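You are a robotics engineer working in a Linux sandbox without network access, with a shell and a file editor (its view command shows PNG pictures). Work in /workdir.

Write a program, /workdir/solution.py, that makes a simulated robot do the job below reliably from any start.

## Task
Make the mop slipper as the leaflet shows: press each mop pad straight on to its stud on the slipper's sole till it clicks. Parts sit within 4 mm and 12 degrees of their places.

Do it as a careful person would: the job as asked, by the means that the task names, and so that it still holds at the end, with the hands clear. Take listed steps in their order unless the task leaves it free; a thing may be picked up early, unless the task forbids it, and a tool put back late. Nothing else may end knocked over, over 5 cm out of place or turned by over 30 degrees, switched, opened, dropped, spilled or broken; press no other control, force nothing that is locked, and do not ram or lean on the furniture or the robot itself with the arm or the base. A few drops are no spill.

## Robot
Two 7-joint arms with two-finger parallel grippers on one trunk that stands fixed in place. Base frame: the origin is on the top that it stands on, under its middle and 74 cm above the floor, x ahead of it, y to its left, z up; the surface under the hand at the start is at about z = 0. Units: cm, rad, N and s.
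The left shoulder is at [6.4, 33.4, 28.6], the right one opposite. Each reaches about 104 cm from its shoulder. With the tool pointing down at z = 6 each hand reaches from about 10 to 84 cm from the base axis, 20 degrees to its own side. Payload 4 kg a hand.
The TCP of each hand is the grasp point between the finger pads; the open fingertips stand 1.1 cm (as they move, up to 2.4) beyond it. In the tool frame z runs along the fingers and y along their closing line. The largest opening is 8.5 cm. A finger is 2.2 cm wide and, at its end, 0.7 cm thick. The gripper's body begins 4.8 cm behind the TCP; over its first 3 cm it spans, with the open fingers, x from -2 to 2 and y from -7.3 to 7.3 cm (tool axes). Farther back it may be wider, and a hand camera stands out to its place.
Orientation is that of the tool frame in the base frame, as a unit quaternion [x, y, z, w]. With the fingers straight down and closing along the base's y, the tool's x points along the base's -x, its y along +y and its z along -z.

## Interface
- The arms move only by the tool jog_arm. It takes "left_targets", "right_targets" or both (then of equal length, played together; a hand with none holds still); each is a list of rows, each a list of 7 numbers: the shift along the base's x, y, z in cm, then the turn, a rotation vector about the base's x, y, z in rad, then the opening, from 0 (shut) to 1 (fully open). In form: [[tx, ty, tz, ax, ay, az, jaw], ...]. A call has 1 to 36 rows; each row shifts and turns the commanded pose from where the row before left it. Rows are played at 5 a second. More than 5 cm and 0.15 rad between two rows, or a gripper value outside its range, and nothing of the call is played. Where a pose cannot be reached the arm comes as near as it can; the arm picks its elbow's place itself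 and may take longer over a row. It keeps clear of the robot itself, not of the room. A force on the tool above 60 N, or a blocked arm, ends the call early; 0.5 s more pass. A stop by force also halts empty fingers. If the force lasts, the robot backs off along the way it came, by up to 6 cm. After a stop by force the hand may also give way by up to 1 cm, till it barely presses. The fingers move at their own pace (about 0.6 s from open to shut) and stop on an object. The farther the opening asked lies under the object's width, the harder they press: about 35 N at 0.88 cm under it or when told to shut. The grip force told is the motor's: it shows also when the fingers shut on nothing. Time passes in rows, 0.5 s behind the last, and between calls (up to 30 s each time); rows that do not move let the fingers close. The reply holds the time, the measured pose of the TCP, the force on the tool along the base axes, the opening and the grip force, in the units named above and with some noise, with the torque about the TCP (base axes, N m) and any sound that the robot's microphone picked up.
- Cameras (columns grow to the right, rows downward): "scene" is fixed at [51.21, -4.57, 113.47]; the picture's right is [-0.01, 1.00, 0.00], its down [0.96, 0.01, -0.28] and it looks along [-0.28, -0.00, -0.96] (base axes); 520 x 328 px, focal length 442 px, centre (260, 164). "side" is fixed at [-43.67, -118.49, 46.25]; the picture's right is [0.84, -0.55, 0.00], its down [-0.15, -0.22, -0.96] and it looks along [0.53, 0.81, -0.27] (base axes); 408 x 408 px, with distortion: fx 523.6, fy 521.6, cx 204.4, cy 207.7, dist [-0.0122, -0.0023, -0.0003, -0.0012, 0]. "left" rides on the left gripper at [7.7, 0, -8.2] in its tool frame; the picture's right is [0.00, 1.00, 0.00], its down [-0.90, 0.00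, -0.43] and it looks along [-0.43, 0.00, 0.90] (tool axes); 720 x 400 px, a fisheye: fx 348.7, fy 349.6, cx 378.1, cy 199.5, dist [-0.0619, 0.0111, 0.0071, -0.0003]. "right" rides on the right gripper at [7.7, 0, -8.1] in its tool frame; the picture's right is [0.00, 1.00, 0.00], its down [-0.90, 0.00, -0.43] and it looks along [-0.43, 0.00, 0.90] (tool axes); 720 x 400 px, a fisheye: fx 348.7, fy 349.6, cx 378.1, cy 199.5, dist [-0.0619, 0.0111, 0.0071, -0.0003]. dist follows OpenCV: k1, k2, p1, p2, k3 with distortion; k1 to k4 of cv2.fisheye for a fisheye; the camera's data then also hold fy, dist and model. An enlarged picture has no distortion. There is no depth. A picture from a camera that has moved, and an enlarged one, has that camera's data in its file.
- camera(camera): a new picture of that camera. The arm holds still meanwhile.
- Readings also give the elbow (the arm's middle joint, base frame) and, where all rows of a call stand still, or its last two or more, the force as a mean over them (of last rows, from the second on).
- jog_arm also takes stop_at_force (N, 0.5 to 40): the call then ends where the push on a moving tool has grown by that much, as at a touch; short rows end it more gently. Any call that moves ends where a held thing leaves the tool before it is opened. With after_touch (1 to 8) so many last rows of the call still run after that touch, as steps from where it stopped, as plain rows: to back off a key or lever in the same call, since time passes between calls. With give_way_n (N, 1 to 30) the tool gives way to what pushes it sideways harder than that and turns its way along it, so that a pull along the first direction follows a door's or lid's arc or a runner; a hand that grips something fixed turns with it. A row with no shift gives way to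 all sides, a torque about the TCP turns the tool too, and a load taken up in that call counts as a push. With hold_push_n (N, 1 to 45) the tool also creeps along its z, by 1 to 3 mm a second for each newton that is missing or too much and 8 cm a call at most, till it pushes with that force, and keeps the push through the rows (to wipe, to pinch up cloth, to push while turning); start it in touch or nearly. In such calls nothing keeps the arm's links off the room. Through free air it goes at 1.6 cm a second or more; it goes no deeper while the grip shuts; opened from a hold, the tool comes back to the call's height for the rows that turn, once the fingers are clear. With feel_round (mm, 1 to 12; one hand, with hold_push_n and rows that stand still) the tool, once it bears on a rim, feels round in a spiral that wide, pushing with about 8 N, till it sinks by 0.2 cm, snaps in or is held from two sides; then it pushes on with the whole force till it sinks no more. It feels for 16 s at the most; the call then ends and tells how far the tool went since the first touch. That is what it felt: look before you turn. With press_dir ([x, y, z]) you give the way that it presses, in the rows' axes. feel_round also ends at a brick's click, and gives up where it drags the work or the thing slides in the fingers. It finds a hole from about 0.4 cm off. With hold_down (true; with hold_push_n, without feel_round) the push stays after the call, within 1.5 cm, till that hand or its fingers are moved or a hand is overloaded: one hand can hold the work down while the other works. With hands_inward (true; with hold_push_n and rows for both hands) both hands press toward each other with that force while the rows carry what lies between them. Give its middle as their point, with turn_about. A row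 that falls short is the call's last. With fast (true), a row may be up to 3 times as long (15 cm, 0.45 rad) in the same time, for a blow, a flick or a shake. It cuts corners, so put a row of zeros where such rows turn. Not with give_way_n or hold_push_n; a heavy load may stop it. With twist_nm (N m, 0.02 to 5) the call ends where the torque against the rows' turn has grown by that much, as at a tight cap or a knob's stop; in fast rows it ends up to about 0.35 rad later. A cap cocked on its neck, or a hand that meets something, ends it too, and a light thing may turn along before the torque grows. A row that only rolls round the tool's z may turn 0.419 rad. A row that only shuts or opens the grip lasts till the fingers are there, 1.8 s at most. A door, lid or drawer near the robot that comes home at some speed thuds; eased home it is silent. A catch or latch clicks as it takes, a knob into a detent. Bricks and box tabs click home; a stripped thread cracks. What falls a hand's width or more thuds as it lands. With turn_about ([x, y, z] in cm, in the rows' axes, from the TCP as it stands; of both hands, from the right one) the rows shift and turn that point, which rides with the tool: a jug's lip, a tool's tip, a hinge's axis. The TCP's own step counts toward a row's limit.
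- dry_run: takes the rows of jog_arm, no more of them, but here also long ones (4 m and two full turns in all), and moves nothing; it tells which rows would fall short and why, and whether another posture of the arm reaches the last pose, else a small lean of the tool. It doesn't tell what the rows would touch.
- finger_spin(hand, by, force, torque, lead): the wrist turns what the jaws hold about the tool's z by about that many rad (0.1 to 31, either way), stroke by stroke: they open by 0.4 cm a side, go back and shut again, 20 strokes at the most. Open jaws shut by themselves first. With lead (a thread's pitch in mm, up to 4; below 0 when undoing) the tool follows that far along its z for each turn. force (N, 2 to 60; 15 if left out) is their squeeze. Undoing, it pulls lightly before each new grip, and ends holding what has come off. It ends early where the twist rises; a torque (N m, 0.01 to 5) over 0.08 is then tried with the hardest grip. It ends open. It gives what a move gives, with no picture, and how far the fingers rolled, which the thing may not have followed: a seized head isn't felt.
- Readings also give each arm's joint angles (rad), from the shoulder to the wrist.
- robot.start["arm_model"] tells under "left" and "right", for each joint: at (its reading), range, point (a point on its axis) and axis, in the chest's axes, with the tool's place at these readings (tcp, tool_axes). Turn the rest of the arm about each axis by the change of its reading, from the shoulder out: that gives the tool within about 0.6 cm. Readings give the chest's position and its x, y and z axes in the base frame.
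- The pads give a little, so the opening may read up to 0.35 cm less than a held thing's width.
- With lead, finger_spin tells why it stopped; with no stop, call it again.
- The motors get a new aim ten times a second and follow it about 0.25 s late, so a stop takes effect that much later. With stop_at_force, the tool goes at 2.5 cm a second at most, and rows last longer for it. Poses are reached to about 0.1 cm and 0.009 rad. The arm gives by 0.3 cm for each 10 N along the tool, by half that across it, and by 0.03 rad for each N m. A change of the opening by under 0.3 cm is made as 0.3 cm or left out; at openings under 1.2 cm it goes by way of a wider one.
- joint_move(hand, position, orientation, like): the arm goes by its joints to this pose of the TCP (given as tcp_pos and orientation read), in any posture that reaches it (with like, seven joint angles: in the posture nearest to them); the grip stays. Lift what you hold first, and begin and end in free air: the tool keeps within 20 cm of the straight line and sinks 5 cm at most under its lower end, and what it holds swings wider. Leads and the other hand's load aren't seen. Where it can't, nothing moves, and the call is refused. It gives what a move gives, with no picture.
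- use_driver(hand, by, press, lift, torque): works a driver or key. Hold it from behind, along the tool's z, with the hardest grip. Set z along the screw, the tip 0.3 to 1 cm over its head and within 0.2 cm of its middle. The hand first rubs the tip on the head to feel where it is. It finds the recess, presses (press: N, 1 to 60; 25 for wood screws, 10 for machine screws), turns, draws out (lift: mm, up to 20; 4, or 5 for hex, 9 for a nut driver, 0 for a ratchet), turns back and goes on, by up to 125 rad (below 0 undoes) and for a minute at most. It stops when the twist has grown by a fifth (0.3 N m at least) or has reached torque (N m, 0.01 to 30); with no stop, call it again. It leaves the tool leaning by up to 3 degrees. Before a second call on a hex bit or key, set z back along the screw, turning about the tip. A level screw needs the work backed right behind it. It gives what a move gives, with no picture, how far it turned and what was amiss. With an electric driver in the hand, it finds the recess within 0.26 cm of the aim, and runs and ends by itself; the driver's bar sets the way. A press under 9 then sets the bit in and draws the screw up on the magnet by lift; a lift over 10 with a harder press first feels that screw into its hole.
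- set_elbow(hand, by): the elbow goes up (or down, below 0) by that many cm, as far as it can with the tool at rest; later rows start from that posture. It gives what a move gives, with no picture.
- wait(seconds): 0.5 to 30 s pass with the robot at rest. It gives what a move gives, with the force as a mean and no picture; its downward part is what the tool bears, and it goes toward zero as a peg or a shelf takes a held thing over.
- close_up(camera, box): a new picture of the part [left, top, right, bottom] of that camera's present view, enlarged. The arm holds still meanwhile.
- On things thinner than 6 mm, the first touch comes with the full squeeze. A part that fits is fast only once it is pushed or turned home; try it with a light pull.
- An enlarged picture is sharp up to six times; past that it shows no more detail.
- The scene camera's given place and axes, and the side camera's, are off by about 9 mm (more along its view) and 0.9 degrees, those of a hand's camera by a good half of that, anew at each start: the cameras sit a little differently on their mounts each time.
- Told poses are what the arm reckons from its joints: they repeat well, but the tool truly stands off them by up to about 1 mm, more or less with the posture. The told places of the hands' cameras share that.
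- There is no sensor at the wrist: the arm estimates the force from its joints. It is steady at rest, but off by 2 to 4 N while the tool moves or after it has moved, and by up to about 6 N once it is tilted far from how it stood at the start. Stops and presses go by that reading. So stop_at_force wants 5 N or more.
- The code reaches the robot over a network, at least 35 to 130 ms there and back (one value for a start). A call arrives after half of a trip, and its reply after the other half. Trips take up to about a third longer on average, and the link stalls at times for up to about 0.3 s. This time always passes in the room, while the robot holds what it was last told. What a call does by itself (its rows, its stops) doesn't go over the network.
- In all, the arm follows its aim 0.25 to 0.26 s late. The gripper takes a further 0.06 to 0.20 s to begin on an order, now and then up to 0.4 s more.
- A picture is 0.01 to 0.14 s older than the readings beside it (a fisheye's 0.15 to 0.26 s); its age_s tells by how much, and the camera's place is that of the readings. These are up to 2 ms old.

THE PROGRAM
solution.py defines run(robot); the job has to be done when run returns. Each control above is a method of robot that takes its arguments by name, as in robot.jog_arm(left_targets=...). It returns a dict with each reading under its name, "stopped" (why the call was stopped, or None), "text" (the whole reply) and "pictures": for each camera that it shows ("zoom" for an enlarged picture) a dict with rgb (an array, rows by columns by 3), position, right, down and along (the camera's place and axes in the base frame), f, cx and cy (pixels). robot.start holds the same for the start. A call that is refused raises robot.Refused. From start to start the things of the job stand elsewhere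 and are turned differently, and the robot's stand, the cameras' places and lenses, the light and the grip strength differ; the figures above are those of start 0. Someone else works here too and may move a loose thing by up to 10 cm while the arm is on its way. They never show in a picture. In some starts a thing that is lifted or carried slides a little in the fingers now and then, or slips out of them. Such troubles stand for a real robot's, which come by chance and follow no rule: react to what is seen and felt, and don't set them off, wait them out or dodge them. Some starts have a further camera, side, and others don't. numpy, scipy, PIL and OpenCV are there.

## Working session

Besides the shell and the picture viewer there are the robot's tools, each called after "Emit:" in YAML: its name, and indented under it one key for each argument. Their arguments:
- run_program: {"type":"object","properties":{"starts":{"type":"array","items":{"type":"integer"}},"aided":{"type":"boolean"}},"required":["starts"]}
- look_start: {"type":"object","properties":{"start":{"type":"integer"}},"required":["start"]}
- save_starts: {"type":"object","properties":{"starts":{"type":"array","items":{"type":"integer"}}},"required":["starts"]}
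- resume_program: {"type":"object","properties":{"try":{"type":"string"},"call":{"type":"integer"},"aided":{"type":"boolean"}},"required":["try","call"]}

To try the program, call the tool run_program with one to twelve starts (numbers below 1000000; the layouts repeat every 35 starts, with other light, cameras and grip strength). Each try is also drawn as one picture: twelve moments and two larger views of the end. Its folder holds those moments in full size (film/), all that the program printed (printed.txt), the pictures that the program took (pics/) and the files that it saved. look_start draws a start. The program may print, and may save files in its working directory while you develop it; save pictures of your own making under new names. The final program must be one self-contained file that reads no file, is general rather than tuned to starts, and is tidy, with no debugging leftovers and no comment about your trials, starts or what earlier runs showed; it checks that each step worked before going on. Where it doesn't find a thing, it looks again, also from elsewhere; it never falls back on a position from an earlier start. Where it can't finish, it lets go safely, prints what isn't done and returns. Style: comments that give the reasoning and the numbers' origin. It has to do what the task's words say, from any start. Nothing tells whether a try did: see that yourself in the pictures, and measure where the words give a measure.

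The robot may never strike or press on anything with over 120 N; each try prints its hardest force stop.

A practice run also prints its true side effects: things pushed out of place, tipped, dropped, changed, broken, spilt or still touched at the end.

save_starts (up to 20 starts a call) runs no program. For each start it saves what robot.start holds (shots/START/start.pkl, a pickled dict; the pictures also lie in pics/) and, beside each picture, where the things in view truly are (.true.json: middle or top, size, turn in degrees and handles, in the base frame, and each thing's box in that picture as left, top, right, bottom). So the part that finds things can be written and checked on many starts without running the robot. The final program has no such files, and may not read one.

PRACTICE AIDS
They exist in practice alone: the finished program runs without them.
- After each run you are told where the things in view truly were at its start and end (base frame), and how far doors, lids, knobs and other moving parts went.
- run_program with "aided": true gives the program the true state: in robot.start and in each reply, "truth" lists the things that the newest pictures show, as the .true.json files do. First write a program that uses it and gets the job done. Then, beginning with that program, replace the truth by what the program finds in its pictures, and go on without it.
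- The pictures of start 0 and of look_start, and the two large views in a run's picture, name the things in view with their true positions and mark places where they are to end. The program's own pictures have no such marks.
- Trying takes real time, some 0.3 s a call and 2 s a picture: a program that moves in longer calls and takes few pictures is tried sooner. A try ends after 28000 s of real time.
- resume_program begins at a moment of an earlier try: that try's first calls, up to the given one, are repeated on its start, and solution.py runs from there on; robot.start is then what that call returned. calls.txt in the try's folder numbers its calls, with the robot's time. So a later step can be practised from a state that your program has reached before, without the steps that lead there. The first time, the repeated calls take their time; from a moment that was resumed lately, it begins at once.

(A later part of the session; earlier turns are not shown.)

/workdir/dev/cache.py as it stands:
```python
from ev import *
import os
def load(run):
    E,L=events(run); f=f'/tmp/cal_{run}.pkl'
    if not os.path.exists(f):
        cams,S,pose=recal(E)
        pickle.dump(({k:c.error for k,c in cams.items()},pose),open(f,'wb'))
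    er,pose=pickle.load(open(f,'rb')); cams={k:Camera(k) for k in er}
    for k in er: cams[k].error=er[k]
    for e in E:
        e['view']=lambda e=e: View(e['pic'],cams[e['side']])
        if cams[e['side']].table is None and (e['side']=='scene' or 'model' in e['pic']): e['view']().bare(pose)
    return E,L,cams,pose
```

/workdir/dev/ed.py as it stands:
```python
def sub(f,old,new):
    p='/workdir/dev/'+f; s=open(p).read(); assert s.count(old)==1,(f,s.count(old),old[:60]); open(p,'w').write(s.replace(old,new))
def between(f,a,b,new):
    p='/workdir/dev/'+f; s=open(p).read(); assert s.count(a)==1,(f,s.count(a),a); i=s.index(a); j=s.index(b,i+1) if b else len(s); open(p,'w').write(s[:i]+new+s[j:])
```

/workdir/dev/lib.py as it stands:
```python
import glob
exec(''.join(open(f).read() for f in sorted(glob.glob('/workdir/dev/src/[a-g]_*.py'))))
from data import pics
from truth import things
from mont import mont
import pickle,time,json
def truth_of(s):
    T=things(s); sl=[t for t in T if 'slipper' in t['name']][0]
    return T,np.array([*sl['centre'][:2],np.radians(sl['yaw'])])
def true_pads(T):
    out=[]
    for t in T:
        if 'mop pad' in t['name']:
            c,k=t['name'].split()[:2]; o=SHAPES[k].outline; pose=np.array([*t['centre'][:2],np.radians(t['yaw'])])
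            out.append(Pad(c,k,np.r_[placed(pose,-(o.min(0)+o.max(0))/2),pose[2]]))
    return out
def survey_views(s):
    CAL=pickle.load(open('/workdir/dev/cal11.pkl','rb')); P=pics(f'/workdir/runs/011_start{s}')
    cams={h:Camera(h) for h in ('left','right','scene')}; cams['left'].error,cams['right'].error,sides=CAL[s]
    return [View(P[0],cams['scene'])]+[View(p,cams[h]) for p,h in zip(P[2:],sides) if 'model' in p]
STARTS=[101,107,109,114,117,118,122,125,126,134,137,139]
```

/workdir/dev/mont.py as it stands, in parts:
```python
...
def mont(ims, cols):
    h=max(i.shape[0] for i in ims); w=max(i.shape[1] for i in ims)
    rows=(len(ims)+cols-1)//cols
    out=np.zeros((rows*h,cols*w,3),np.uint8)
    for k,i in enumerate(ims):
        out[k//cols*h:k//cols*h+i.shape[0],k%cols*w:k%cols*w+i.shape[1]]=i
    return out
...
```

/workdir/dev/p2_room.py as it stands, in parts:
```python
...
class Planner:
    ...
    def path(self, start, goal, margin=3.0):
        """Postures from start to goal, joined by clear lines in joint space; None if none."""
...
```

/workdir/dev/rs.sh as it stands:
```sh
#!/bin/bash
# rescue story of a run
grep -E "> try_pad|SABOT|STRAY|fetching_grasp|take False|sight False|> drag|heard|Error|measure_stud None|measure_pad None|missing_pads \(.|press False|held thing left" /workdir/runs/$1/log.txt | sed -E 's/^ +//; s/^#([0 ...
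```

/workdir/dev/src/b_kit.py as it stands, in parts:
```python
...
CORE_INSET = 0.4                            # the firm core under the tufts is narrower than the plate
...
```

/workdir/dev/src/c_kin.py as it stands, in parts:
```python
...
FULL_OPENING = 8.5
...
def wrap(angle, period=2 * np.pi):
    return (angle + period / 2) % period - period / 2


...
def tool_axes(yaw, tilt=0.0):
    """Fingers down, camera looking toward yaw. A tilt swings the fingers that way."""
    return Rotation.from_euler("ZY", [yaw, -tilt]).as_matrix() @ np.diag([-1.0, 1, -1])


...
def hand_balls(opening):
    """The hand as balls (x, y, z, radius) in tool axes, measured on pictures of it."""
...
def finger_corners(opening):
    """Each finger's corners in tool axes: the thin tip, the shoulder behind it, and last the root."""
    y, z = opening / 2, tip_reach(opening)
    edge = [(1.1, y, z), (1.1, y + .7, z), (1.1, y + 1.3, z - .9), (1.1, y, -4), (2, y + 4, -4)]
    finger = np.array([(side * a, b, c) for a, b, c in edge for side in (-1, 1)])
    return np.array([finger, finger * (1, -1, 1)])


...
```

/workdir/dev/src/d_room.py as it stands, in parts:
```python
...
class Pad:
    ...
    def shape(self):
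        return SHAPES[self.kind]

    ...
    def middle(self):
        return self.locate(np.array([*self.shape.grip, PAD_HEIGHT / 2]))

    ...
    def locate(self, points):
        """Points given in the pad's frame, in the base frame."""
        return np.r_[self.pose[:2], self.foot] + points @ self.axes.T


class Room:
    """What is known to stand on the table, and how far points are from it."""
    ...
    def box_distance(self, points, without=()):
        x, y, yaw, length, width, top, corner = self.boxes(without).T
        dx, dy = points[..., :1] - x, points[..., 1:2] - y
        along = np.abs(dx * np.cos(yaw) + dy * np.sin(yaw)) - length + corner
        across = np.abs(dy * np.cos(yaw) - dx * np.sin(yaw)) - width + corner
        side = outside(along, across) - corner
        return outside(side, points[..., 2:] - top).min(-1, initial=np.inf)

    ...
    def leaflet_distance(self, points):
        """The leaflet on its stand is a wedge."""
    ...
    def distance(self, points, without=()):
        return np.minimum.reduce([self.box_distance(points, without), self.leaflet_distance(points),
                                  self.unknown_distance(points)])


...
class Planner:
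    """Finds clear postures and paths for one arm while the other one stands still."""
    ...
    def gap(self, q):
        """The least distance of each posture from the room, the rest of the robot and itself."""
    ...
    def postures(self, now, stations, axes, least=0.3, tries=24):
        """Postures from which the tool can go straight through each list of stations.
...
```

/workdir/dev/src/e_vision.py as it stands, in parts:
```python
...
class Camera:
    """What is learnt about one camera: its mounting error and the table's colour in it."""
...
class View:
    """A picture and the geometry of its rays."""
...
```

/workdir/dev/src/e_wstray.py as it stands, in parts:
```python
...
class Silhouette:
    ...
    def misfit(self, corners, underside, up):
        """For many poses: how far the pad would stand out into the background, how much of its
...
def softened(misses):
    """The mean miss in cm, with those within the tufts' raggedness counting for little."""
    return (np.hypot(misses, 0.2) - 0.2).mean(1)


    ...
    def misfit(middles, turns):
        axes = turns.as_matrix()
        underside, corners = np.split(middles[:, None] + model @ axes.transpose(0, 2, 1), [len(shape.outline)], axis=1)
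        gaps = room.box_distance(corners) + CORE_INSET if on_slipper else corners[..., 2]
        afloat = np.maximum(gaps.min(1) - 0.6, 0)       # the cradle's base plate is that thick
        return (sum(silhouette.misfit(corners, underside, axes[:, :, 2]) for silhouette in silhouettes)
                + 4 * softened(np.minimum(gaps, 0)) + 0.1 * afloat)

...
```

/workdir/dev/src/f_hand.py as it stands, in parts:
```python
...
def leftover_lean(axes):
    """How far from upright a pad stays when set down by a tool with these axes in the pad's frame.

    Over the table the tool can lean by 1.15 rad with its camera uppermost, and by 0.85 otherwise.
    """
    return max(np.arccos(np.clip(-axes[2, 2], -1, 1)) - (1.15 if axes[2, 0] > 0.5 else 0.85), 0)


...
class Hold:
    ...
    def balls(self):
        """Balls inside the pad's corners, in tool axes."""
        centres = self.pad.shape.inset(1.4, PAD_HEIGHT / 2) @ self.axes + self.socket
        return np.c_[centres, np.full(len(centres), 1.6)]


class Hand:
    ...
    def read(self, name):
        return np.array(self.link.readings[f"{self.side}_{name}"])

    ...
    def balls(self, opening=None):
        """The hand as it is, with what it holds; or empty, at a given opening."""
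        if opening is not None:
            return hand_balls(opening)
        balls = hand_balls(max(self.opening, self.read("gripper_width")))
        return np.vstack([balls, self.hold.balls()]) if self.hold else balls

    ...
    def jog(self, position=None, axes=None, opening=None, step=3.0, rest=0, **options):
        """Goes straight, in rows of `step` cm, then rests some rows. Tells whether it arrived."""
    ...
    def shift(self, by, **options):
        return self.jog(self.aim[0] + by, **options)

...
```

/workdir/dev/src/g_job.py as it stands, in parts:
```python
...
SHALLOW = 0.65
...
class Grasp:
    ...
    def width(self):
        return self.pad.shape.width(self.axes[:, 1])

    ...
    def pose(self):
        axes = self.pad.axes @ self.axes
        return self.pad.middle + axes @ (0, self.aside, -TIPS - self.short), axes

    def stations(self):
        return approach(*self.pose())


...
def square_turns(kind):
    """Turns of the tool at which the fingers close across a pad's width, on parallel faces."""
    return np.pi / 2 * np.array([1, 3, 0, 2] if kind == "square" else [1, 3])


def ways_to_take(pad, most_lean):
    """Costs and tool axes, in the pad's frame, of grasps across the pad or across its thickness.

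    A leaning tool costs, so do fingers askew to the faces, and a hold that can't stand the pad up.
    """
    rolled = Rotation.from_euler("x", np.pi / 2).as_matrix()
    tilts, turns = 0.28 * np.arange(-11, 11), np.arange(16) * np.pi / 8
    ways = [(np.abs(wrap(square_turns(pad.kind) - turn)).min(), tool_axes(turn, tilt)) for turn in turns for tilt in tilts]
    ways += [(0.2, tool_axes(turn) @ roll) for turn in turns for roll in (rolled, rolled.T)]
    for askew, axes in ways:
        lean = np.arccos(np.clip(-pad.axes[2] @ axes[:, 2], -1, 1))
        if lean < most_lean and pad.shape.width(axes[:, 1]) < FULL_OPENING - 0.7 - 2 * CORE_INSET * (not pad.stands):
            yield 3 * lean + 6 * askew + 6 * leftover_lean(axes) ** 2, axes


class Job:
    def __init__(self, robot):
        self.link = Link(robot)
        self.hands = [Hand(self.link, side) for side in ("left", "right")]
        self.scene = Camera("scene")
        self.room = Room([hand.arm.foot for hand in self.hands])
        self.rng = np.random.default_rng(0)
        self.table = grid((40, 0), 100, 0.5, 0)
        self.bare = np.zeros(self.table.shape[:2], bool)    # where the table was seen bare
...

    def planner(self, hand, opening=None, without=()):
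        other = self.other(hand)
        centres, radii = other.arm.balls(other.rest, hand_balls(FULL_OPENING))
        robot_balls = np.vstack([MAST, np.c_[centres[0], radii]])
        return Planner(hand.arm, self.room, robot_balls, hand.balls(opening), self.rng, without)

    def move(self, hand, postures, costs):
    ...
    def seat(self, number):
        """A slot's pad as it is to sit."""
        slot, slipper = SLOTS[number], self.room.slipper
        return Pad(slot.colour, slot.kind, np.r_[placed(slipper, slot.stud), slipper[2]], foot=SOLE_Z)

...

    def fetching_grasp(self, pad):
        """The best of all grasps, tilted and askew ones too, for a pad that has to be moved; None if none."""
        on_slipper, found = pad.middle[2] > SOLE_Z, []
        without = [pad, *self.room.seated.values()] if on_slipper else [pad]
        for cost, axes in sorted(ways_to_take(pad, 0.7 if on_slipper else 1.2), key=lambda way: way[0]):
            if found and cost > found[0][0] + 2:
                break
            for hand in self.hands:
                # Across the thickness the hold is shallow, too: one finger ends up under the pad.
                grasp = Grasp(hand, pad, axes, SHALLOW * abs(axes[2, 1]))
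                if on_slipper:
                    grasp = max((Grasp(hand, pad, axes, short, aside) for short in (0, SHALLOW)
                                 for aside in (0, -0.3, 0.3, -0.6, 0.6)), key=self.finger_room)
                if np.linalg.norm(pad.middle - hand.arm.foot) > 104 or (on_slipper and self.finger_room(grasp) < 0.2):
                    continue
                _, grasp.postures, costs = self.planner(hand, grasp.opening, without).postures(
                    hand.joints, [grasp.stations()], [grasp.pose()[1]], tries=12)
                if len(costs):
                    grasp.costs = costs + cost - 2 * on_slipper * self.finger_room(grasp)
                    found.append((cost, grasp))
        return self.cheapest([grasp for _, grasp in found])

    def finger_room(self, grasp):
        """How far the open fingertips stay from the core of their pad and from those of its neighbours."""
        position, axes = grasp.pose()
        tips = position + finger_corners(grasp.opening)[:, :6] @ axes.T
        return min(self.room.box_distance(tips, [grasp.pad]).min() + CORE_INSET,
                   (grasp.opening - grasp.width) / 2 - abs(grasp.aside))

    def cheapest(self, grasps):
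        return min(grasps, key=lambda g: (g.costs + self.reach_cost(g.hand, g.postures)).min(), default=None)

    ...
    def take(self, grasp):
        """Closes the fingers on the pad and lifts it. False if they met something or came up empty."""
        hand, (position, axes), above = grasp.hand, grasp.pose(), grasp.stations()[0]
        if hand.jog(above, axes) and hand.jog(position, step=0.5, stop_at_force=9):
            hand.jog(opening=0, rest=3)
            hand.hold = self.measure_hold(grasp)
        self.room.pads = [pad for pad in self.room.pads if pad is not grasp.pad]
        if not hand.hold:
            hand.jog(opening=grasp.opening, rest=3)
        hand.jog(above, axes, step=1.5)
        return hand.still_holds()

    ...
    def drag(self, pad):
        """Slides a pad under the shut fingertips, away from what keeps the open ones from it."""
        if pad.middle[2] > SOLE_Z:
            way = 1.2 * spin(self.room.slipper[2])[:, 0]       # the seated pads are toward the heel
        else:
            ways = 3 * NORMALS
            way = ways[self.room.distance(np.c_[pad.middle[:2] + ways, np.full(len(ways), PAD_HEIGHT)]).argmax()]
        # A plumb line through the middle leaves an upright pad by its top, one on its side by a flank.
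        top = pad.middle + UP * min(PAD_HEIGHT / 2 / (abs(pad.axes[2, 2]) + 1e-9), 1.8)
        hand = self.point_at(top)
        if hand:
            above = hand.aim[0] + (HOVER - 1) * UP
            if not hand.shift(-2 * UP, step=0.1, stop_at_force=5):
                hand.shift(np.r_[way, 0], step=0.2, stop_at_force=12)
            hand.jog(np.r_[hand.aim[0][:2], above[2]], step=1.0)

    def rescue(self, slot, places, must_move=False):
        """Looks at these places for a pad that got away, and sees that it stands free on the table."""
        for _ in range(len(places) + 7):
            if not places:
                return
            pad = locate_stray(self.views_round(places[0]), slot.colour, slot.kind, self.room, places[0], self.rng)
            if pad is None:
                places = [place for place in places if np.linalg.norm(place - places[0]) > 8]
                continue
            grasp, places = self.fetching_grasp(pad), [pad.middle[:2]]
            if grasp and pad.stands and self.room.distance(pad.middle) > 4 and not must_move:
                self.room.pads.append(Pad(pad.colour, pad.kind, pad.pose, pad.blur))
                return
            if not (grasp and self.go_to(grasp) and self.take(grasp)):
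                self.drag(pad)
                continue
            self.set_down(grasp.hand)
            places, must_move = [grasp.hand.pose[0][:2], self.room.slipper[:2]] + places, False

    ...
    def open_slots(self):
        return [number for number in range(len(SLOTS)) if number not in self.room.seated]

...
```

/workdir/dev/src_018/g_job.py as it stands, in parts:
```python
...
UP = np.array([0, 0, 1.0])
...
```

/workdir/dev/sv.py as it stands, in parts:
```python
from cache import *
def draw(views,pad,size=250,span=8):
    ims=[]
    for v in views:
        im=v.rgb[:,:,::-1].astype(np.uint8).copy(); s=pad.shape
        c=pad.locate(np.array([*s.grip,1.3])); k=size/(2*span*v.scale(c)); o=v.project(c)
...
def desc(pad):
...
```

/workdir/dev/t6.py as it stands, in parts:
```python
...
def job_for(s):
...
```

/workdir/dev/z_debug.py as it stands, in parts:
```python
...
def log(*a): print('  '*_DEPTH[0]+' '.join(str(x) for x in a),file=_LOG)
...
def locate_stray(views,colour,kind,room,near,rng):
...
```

```bash
cd /workdir; for s in 19 25; do grep -n -B9 -A9 "> drag" runs/021_start$s/log.txt | grep -E "jog|take" | sed -E 's/^[0-9]+[-:] *//; s/\["stopped in row ([0-9]+).*/STOP \1/' | cut -c1-125; echo; done | head -48; dev/rs.sh 021_start19 140 | grep -B3 -A2 "> drag\|pop"| sed 's/ ([3-5]\..*) TRUE/ TRUE/'
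```

```text
> take  G[right red toe (33.67 -2.76 -86.4) b0.20 MID [33.9, -3.2, 10.0] TILT 8 y[0.9, -0.4, 0.0] z[0.0, 0.0, -1.0] s0.7 a0.3
#731 jog r 1303.3 [33.34, -1.77, 21.75] F [0.3, 0.4, -0.1] w 7.04 0.1  
#732 jog r 1307.7 [33.72, -3.09, 12.93] F [0.3, -0.1, 4.1] w 7.04 0.5  
#733 jog r 1309.5 [33.88, -2.58, 13.53] F [0.6, 0.5, 0.3] w 0.0 23.5 ['stopped in row 1 (right hand): the held thing left the
#734 jog r 1311.5 [33.9, -2.56, 13.54] F [0.5, 0.2, 0.2] w 7.01 0.1  
#735 jog r 1313.3 [33.32, -1.71, 21.82] F [-0.1, 0.5, -0.9] w 7.01 0.1  
< take False 
#736 jog r 1315.1 [33.35, -1.71, 21.8] F [-0.2, 0.3, -1.3] w 0.0 23.4  
#738 jog r 1320.6 [33.87, -3.13, 14.86] F [-0.9, 1.4, 1.4] w 0.0 23.8  
#739 jog r 1324.4 [33.93, -3.2, 13.74] F [-0.8, 1.6, 1.3] w 0.0 23.0 STOP 16
#740 jog r 1326.4 [33.91, -4.36, 13.69] F [0.5, 2.6, -0.4] w 0.0 23.1  
#741 jog r 1328.9 [33.91, -4.38, 22.82] F [0.4, 0.3, -0.3] w 0.0 23.2  
> take  G[right red toe (33.59 -2.87 -85.8) b0.20 MID [33.8, -3.2, 10.0] TILT 10 y[-0.9, -0.4, 0.0] z[0.0, 0.0, -1.0] s0.7 a-
#760 jog r 1360.2 [33.98, -1.43, 21.66] F [0.1, 0.0, 0.7] w 7.33 0.1  
#761 jog r 1364.6 [33.98, -2.82, 12.9] F [-0.5, 1.6, 6.6] w 7.36 1.3  
#762 jog r 1366.5 [33.91, -2.69, 13.26] F [-2.0, 3.4, 12.9] w 0.0 23.3 ['heard: snap'] 
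#763 jog r 1369.0 [33.9, -2.68, 13.28] F [0.7, 1.0, 1.5] w 7.33 0.0  
#764 jog r 1370.9 [33.97, -1.3, 21.69] F [-0.1, 1.6, -0.7] w 7.33 0.1  
< take False 
#765 jog r 1372.7 [33.97, -1.31, 21.66] F [-0.1, 1.4, -0.7] w 0.0 20.7  
#767 jog r 1378.6 [33.84, -3.25, 14.83] F [-0.4, 0.3, 2.2] w 0.0 20.6  
#768 jog r 1383.4 [33.83, -3.23, 13.18] F [0.0, 1.3, 1.5] w 0.0 19.3 STOP 21
#769 jog r 1385.4 [33.93, -4.43, 13.19] F [-0.2, 2.3, 0.1] w 0.0 20.4  
#770 jog r 1388.0 [33.85, -4.41, 22.88] F [-0.9, 1.7, -0.2] w 0.0 20.0  

> take  G[left red square (33.40 10.19 -96.8) b0.20 MID [33.1, 10.2, 9.9] TILT 11 y[-1.0, 0.0, 0.0] z[0.0, 0.0, -1.0] s0.7 a-
#383 jog l 686.7 [30.8, 10.0, 21.5] F [1.4, 0.5, 0.3] w 5.04 0.1  
#384 jog l 691.1 [32.49, 9.77, 13.04] F [-1.6, 1.1, 6.5] w 5.08 1.6  
#385 jog l 693.1 [32.55, 10.18, 13.46] F [-0.2, 10.1, 21.1] w 0.0 31.3  
#386 jog l 695.8 [32.54, 10.19, 13.54] F [1.0, 0.0, 0.9] w 5.0 0.0  
#387 jog l 697.8 [30.81, 10.04, 21.66] F [0.4, -0.1, -0.5] w 5.0 0.2  
< take False 
#388 jog l 699.4 [30.83, 10.04, 21.63] F [0.2, 0.2, -0.6] w 0.0 33.4  
#390 jog l 705.4 [33.09, 10.21, 14.78] F [0.8, 0.4, 1.1] w 0.0 32.9  
#391 jog l 709.0 [33.2, 10.23, 13.73] F [1.5, -0.1, 3.4] w 0.0 32.7 STOP 15
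#392 jog l 710.8 [33.05, 9.06, 13.71] F [0.6, 1.8, 1.7] w 0.0 33.4  
#393 jog l 713.4 [33.09, 9.01, 22.72] F [2.3, 0.1, -1.5] w 0.0 32.5  

< fetch r y[0.9,-0.4,0.0] z[0.0,0.0,-1.0] s0.7 a0.3 FETCH c2.9] 
#733 LEFT
< take False 
> drag  red toe y-86 MID [33.9,-3.2,10.0] TILT 8
< STRAY 14 4 red toe y-85 MID [33.8,-3.2,10.0] TILT 10 TRUE [([33.7,-3.2,9.9],-86.0,12)]
< fetch r y[-0.9,-0.4,0.0] z[0.0,0.0,-1.0] s0.7 a-0.3 FETCH c3.0] 
< take False 
> drag  red toe y-85 MID [33.8,-3.2,10.0] TILT 10
< STRAY 15 4 red toe y-84 MID [34.1,-3.9,9.5] TILT 4 TRUE [([34.0,-3.8,9.5],-85.0,0)]
< fetch r y[1.0,-0.0,0.0] z[0.0,0.3,-1.0] s0.7 a0.3 FETCH c1.1] 
#792 heard: pop'
< STRAY 16 4 red toe y-59 MID [18.4,1.6,1.4] TILT 2 TRUE [([18.2,1.6,1.3],-59.0,0)]
< fetch r y[-1.0,0.0,0.0] z[0.0,0.0,-1.0] s0.0 a0.0 FETCH c1.0] 
```

```bash
cd /workdir/dev; cat > sd.py <<'EOF'
"replay of stored stray cases"
from sv import *
from t6 import job_for
_EV={}
def case(run,k):
    if run not in _EV:
        L=open(f'/workdir/runs/{run}/log.txt').read(); ns=[int(x) for x in re.findall(r'#(\d+) (?:close_up|camera) ',L)]
        F=sorted([f for f in glob.glob(f'/workdir/runs/{run}/pics/*.png') if not f.split('/')[-1].startswith('000')],key=lambda f:int(f.split('/')[-1].split('_')[0]))
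        _EV[run]=ns,F
    ns,F=_EV[run]; d=pickle.load(open(f'/workdir/runs/{run}/stray{k:02d}.pkl','rb'))
    assert len(ns)==len(F),(len(ns),len(F))
    fs=[f for n,f in zip(ns,F) if n<=d['n']][-d['nv']:]; views=[]
    for f,(er,tb),fg in zip(fs,d['cams'],d['fingers']):
        p=json.load(open(f[:-4]+'.json')); p['rgb']=cv2.imread(f)[:,:,::-1]; c=Camera('x'); c.error,c.table=er,tb
        v=View(p,c); v.fingers=np.unpackbits(fg).reshape(v.grey.shape)>0; views.append(v)
    room=Room([]); room.slipper,room.leaflet=d['slipper'],d['leaflet']; room.pads=[Pad(*p) for p in d['pads']]; room.seated={k:Pad(*p) for k,p in d['seated'].items()}
    return d,views,room
def job_with(s,room):
    J=job_for(s%35); J.room.pads,J.room.seated,J.room.slipper,J.room.leaflet=room.pads,room.seated,room.slipper,room.leaflet
    for h in J.hands: h.camera.calibrated=True
    return J
EOF
cat > /tmp/v5.py <<'EOF'
import sys; sys.path.insert(0,'/workdir/dev')
from sd import *
ims=[]
for k in (2,47):
    d,views,room=case('021_start28',k); pad=locate_stray(views,d['colour'],d['kind'],room,d['near'],np.random.default_rng(0)); print(desc(pad),pad.axes[:,2].round(2))
    ims+=draw(views,pad,250,12); J=job_with(28,room)
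    for cost,axes in sorted(ways_to_take(pad,1.2),key=lambda w:w[0])[:8]:
        g=Grasp(J.hands[0],pad,axes,SHALLOW*abs(axes[2,1])); p,A=g.pose(); b=hand_balls(g.opening); gap=J.room.distance(p+b[:,:3]@A.T)-b[:,3]
        print(round(cost,1),A[:,2].round(2),gap.min().round(2),b[gap.argmin()].round(1))
cv2.imwrite('/tmp/a.png',mont(ims,4))
EOF
python3 /tmp/v5.py
```

```text
(array([30.27, 38.18,  2.27]), 69, 109) [ 0.78  0.54 -0.32]
5.4 [-0.36 -0.04 -0.93] -0.67 [-0.6  2.7  1.6  0.6]
5.4 [-0.36 -0.04 -0.93] -0.67 [ 0.6 -2.7  1.6  0.6]
5.5 [-0.14 -0.36 -0.92] -0.7 [0.6 2.7 1.6 0.6]
5.5 [-0.14 -0.36 -0.92] -0.7 [-0.6 -2.7  1.6  0.6]
5.9 [-0.74  0.47 -0.48] -1.62 [ 0.   5.3 -3.4  1.5]
6.3 [-0.53  0.29 -0.8 ] -0.47 [0.6 2.7 1.6 0.6]
6.3 [-0.53  0.29 -0.8 ] -0.47 [-0.6 -2.7  1.6  0.6]
6.4 [ 0.11 -0.62 -0.78] -0.74 [0.6 2.7 1.6 0.6]
(array([ 54.76, -13.44,   1.43]), 30, 178) [ 0.01 -0.03 -1.  ]
7.4 [-0.47  0.78 -0.41] -20.15 [  0.   0. -22.   4.]
9.7 [-0.12  0.9  -0.41] -18.0 [  0.   0. -26.   4.]
9.7 [-0.39  0.65 -0.65] -15.55 [  5.8  -2.8 -16.    2.3]
9.8 [-0.74  0.54 -0.4 ] -20.32 [  0.   0. -22.   4.]
9.9 [ 0.4  -0.7  -0.59] -2.62 [-0.6  3.   1.5  0.6]
10.8 [-0.47  0.78 -0.41] -20.15 [  0.   0. -22.   4.]
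12.1 [-0.1   0.75 -0.65] -12.87 [  0.   0. -22.   4.]
12.1 [-0.62  0.45 -0.64] -18.76 [  5.8  -2.8 -16.    2.3]
```

View /tmp/a.png

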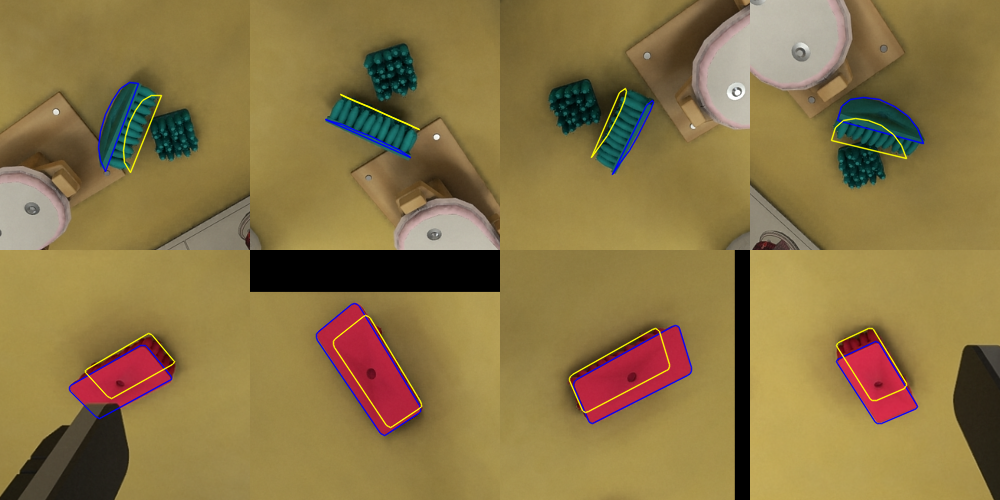

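```bash
cd /workdir; for r in runs/021_*; do dev/rs.sh ${r#runs/} 200 | grep -E "STRAY|fetch " | awk '/STRAY/{ if (p && f) print p, f, "->", $8,$9,$10,$11; p=""; f=""; if ($11>60) p=$6" "$9" "$11} /fetch /{f=$3" "$4" "$5" "$9}'; done; grep -h REFUSED runs/021_*/log.txt | cut -c1-200 | sed 's/^ *//' | head -4
```

```text
square [40.5,4.3,1.4] 177 l y[-0.4,-0.9,0.0] z[0.5,-0.2,0.8] c17.0] -> MID [41.2,-21.9,2.1] TILT 101
square [41.2,-21.9,2.1] 101 r y[-1.0,0.0,-0.0] z[-0.0,-1.0,-0.2] c2.0] -> MID [42.0,-28.3,1.5] TILT 6
square [43.0,10.9,2.0] 102 l y[0.0,1.0,0.0] z[-1.0,0.0,0.1] c4.6] -> MID [36.0,-16.0,1.6] TILT 6
heel [40.7,24.5,1.4] 179 l y[0.7,0.7,0.0] z[-0.6,0.6,0.6] c16.8] -> MID [41.9,27.9,1.4] TILT 1
square [17.5,5.5,1.9] 102 l y[-1.0,0.0,0.0] z[-0.0,-1.0,0.1] c4.5] -> MID [3.2,-15.9,1.6] TILT 2
heel [6.8,17.0,2.1] 99 l y[-0.0,-0.0,1.0] z[-0.7,-0.7,-0.0] c6.4] -> MID [46.9,-1.1,1.4] TILT 1
long [42.5,29.4,1.4] 179 l y[1.0,-0.0,0.0] z[0.0,0.1,1.0] c32.1] -> MID [51.3,-4.9,1.4] TILT 178
long [51.3,-4.9,1.4] 178 r y[-1.0,0.0,-0.0] z[-0.0,-0.6,0.8] c15.2] -> MID [54.8,-13.4,1.4] TILT 178
long [54.8,-13.4,1.4] 178 l y[-0.9,0.4,-0.0] z[-0.2,-0.5,0.8] c17.1] -> MID [62.0,-16.3,1.5] TILT 177
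long [47.9,-3.8,1.4] 179 r y[1.0,-0.0,-0.0] z[0.0,0.6,0.8] c14.4] -> MID [54.7,-7.5,1.5] TILT 179
long [54.7,-7.5,1.5] 179 l y[1.0,-0.0,0.0] z[0.0,0.8,0.6] c12.6] -> MID [46.2,-1.9,1.4] TILT 1
square [19.9,20.5,2.0] 101 r y[-1.0,0.0,0.0] z[-0.0,-1.0,0.1] c3.5] -> MID [6.3,14.1,1.6] TILT 8
long [23.6,-2.7,2.0] 100 l y[0.0,-0.0,1.0] z[0.9,-0.4,-0.0] c7.8] -> MID [15.5,-4.4,1.9] TILT 97
long [15.5,-4.4,1.9] 97 r y[0.0,-0.0,1.0] z[1.0,-0.0,-0.0] c5.4] -> MID [15.9,-7.4,1.4] TILT 1
square [46.8,-11.6,1.9] 100 r y[-0.0,0.0,-1.0] z[0.9,-0.4,-0.0] c6.4] -> MID [38.0,-18.8,1.5] TILT 2
#57 joint_move REFUSED it found no way there; nothing moved [52.  52.6 42.6]
#58 joint_move REFUSED it found no way there; nothing moved [52.8 42.8 27.6]
#62 joint_move REFUSED it found no way there; nothing moved [41.4 49.3 30.1]
#120 joint_move REFUSED it found no way there; nothing moved [45.8  9.  23. ]
```

```bash
cd /workdir/dev; cat > /tmp/e9.py <<'EOF'
import sys; sys.path.insert(0,'/workdir/dev')
from ed import *
W='src/e_wstray.py'; H='src/f_hand.py'; G='src/g_job.py'; Z='z_debug.py'
between(G,'def ways_to_take(','class Job:','''def ways_to_take(pad):
    """Costs and tool axes, in the pad's frame, of grasps across the pad or across its thickness.

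    A leaning tool costs, and so do fingers askew to the faces; those hold only a standing pad.
    A pad that is let go at a lean of over 1.15 rad doesn't fall on its foot and needs another round.
    """
    quarter = Rotation.from_euler("x", np.pi / 2).as_matrix()
    for turn in np.arange(16) * np.pi / 8:
        askew = np.abs(wrap(square_turns(pad.kind) - turn)).min()
        ways = [tool_axes(turn) @ quarter, tool_axes(turn) @ quarter.T]
        if pad.stands or askew < 0.1:
            ways += [tool_axes(turn, tilt) for tilt in 0.28 * np.arange(-11, 12)]
        for axes in ways:
            lean, leftover = np.arccos(np.clip(-pad.axes[2] @ axes[:, 2], -1, 1)), leftover_lean(axes)
            if lean < 1.2 and pad.shape.width(axes[:, 1]) < FULL_OPENING - 0.7:
                yield 3 * lean + 6 * askew + 4 * leftover ** 2 + 6 * (leftover > 1.15), axes


''')
between(G,'    def fetching_grasp(self, pad):','    def cheapest(','''    def fetching_grasp(self, pad):
        """The best of all grasps, tilted and askew ones too, for a pad that has to be moved; None if none."""
        found, best = [], np.inf
        for cost, axes in sorted(ways_to_take(pad), key=lambda way: way[0]):
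            if cost > best + 2:
                break
            # Across the thickness the hold is always shallow, as one finger ends up under the pad.
            shorts = [SHALLOW] if abs(axes[2, 1]) > 0.5 else [0, SHALLOW]
            for hand in (hand for hand in self.hands if np.linalg.norm(pad.middle - hand.arm.foot) < 104):
                grasp = max((Grasp(hand, pad, axes, short, aside) for short in shorts for aside in (0, -0.25, 0.25, -0.5, 0.5)),
                            key=lambda grasp: self.finger_room(grasp) - 0.3 * grasp.short)
                if self.finger_room(grasp) < 0.25:
                    continue
                _, grasp.postures, costs = self.planner(hand, grasp.opening, [pad], fingertips=False).postures(
                    hand.joints, [grasp.stations()], [grasp.pose()[1]], tries=12)
                if len(costs):
                    grasp.costs, best = costs + cost - 4 * self.finger_room(grasp), min(best, cost)
                    found.append(grasp)
        return self.cheapest(found)

    def finger_room(self, grasp):
        """How far the open fingertips stay from the core of their pad and from those of its neighbours."""
        position, axes = grasp.pose()
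        tips = position + finger_corners(grasp.opening)[:, :6] @ axes.T
        way_in = np.array([tips - back * axes[:, 2] for back in (0, 2, 4)])
        return min(self.room.box_distance(way_in, [grasp.pad]).min() + CORE_INSET, self.room.leaflet_distance(way_in).min(),
                   (grasp.opening - grasp.width) / 2 - abs(grasp.aside))

''')
sub(G,'def planner(self, hand, opening=None, without=()):','def planner(self, hand, opening=None, without=(), fingertips=True):')
sub(G,'''        return Planner(hand.arm, self.room, robot_balls, hand.balls(opening), self.rng, without)
''','''        balls = hand.balls(opening)
        return Planner(hand.arm, self.room, robot_balls, balls[fingertips | (balls[:, 2] < 0)], self.rng, without)
''')
sub(G,'hand.jog(position, step=0.5, stop_at_force=9):\n            hand.jog(opening=0','hand.jog(position, step=0.5, stop_at_force=6):\n            hand.jog(opening=0')
sub(G,'''                hand.shift(np.r_[way, 0], step=0.2, stop_at_force=12)
''','''                hand.shift(-0.17 * UP)      # about 5 N
                hand.shift(np.r_[way, 0], step=0.2, stop_at_force=12)
''')
sub(G,'''            grasp, places = self.fetching_grasp(pad), [pad.middle[:2]]
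''','''            number = min(self.open_slots(), key=lambda k: np.linalg.norm(self.seat(k).middle - pad.middle))
            if self.link.clicks > len(self.room.seated) and np.linalg.norm(self.seat(number).middle - pad.middle) < 0.6:
                self.room.seated[number] = self.seat(number)        # it has clicked on under the fingertips
                return
            self.room.visited.append(pad.middle[:2])
            grasp, places = self.fetching_grasp(pad), [pad.middle[:2]]
''')
EOF
python3 /tmp/e9.py; cat > sb.py <<'EOF'
"locate_stray on all stored cases: python3 sb.py part parts runs..."
from sd import *
import sys,collections
err=collections.defaultdict(list); i=0
def state(t): tl=t['tilt']; return ('hi' if t['centre'][2]>7 else 'lo')+('U' if tl<15 else 'L' if tl<65 else 'S' if tl<135 else 'D')
seen=set()
for r in sys.argv[1:]:
  for f in sorted(glob.glob(f'/workdir/runs/{r}*/stray*.pkl')):
    run=f.split('/')[3]; k=int(f[-6:-4]); d=pickle.load(open(f,'rb'))
    if len(d['truth'])!=1: continue
    t=d['truth'][0]; key=(run,t['name'],*np.round(np.array(t['centre'])/2))
    if key in seen or (state(t)=='loU' and k%3): continue
    seen.add(key); d,views,room=case(run,k)
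    pad=locate_stray(views,d['colour'],d['kind'],room,d['near'],np.random.default_rng(k))
    if pad is None: print(run,k,'NONE',t['centre']); continue
    c,y,tl=desc(pad); z=pad.locate(pad.shape.corners)[:,2]; e=(*(c-t['centre']),tl-t['tilt'],z.max()-t['foot_top_z'][1]); err[state(t)].append(e)
    if np.linalg.norm(e[:3])>0.45 or abs(e[3])>9 or abs(e[4])>0.7: print(run,k,d['kind'],np.round(e,2),t['centre'],t['tilt'])
for s in sorted(err): print(s,len(err[s]),np.mean(err[s],0).round(2),np.std(err[s],0).round(2))
EOF
export OMP_NUM_THREADS=1; (python3 sb.py 021 > /tmp/o1.txt &) ; sleep 8; python3 - <<'EOF'
import sys; sys.path.insert(0,'/workdir/dev')
from ed import *
W='src/e_wstray.py'
between(W,'        afloat =','    middles, turns = point +','''        # The pad doesn't sink into things, but its weight makes the lower of two poses the likelier.
        return (sum(silhouette.misfit(corners, underside, axes[:, :, 2]) for silhouette in silhouettes)
                + 6 * softened(np.minimum(gaps, 0)) + 0.12 * middles[:, 2])

''')
EOF
python3 sb.py 021; cat /tmp/o1.txt
```

```text
hiU 25 [ 0.01  0.02 -0.01  0.92  0.04] [0.1  0.08 0.11 3.1  0.14]
loD 7 [ 0.03  0.02  0.04 -1.14  0.1 ] [0.08 0.07 0.02 0.35 0.03]
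loS 9 [ 0.06 -0.02  0.09 -0.56  0.13] [0.1  0.07 0.06 2.5  0.08]
loU 17 [ 0.02 -0.02  0.08  1.71  0.15] [0.08 0.06 0.06 1.45 0.11]
021_start28 43 heel [ 0.25 -0.14  0.39  1.    0.97] [6.6, 17.2, 2.0] 101
hiU 25 [0.01 0.02 0.07 1.24 0.13] [0.09 0.08 0.12 2.61 0.14]
loD 7 [ 0.02  0.03  0.11 -1.71  0.21] [0.06 0.08 0.07 1.16 0.12]
loS 9 [ 0.08 -0.03  0.18  0.33  0.28] [0.11 0.07 0.09 1.76 0.25]
loU 17 [ 0.02 -0.03  0.2   3.53  0.34] [0.09 0.06 0.12 2.2  0.19]
```

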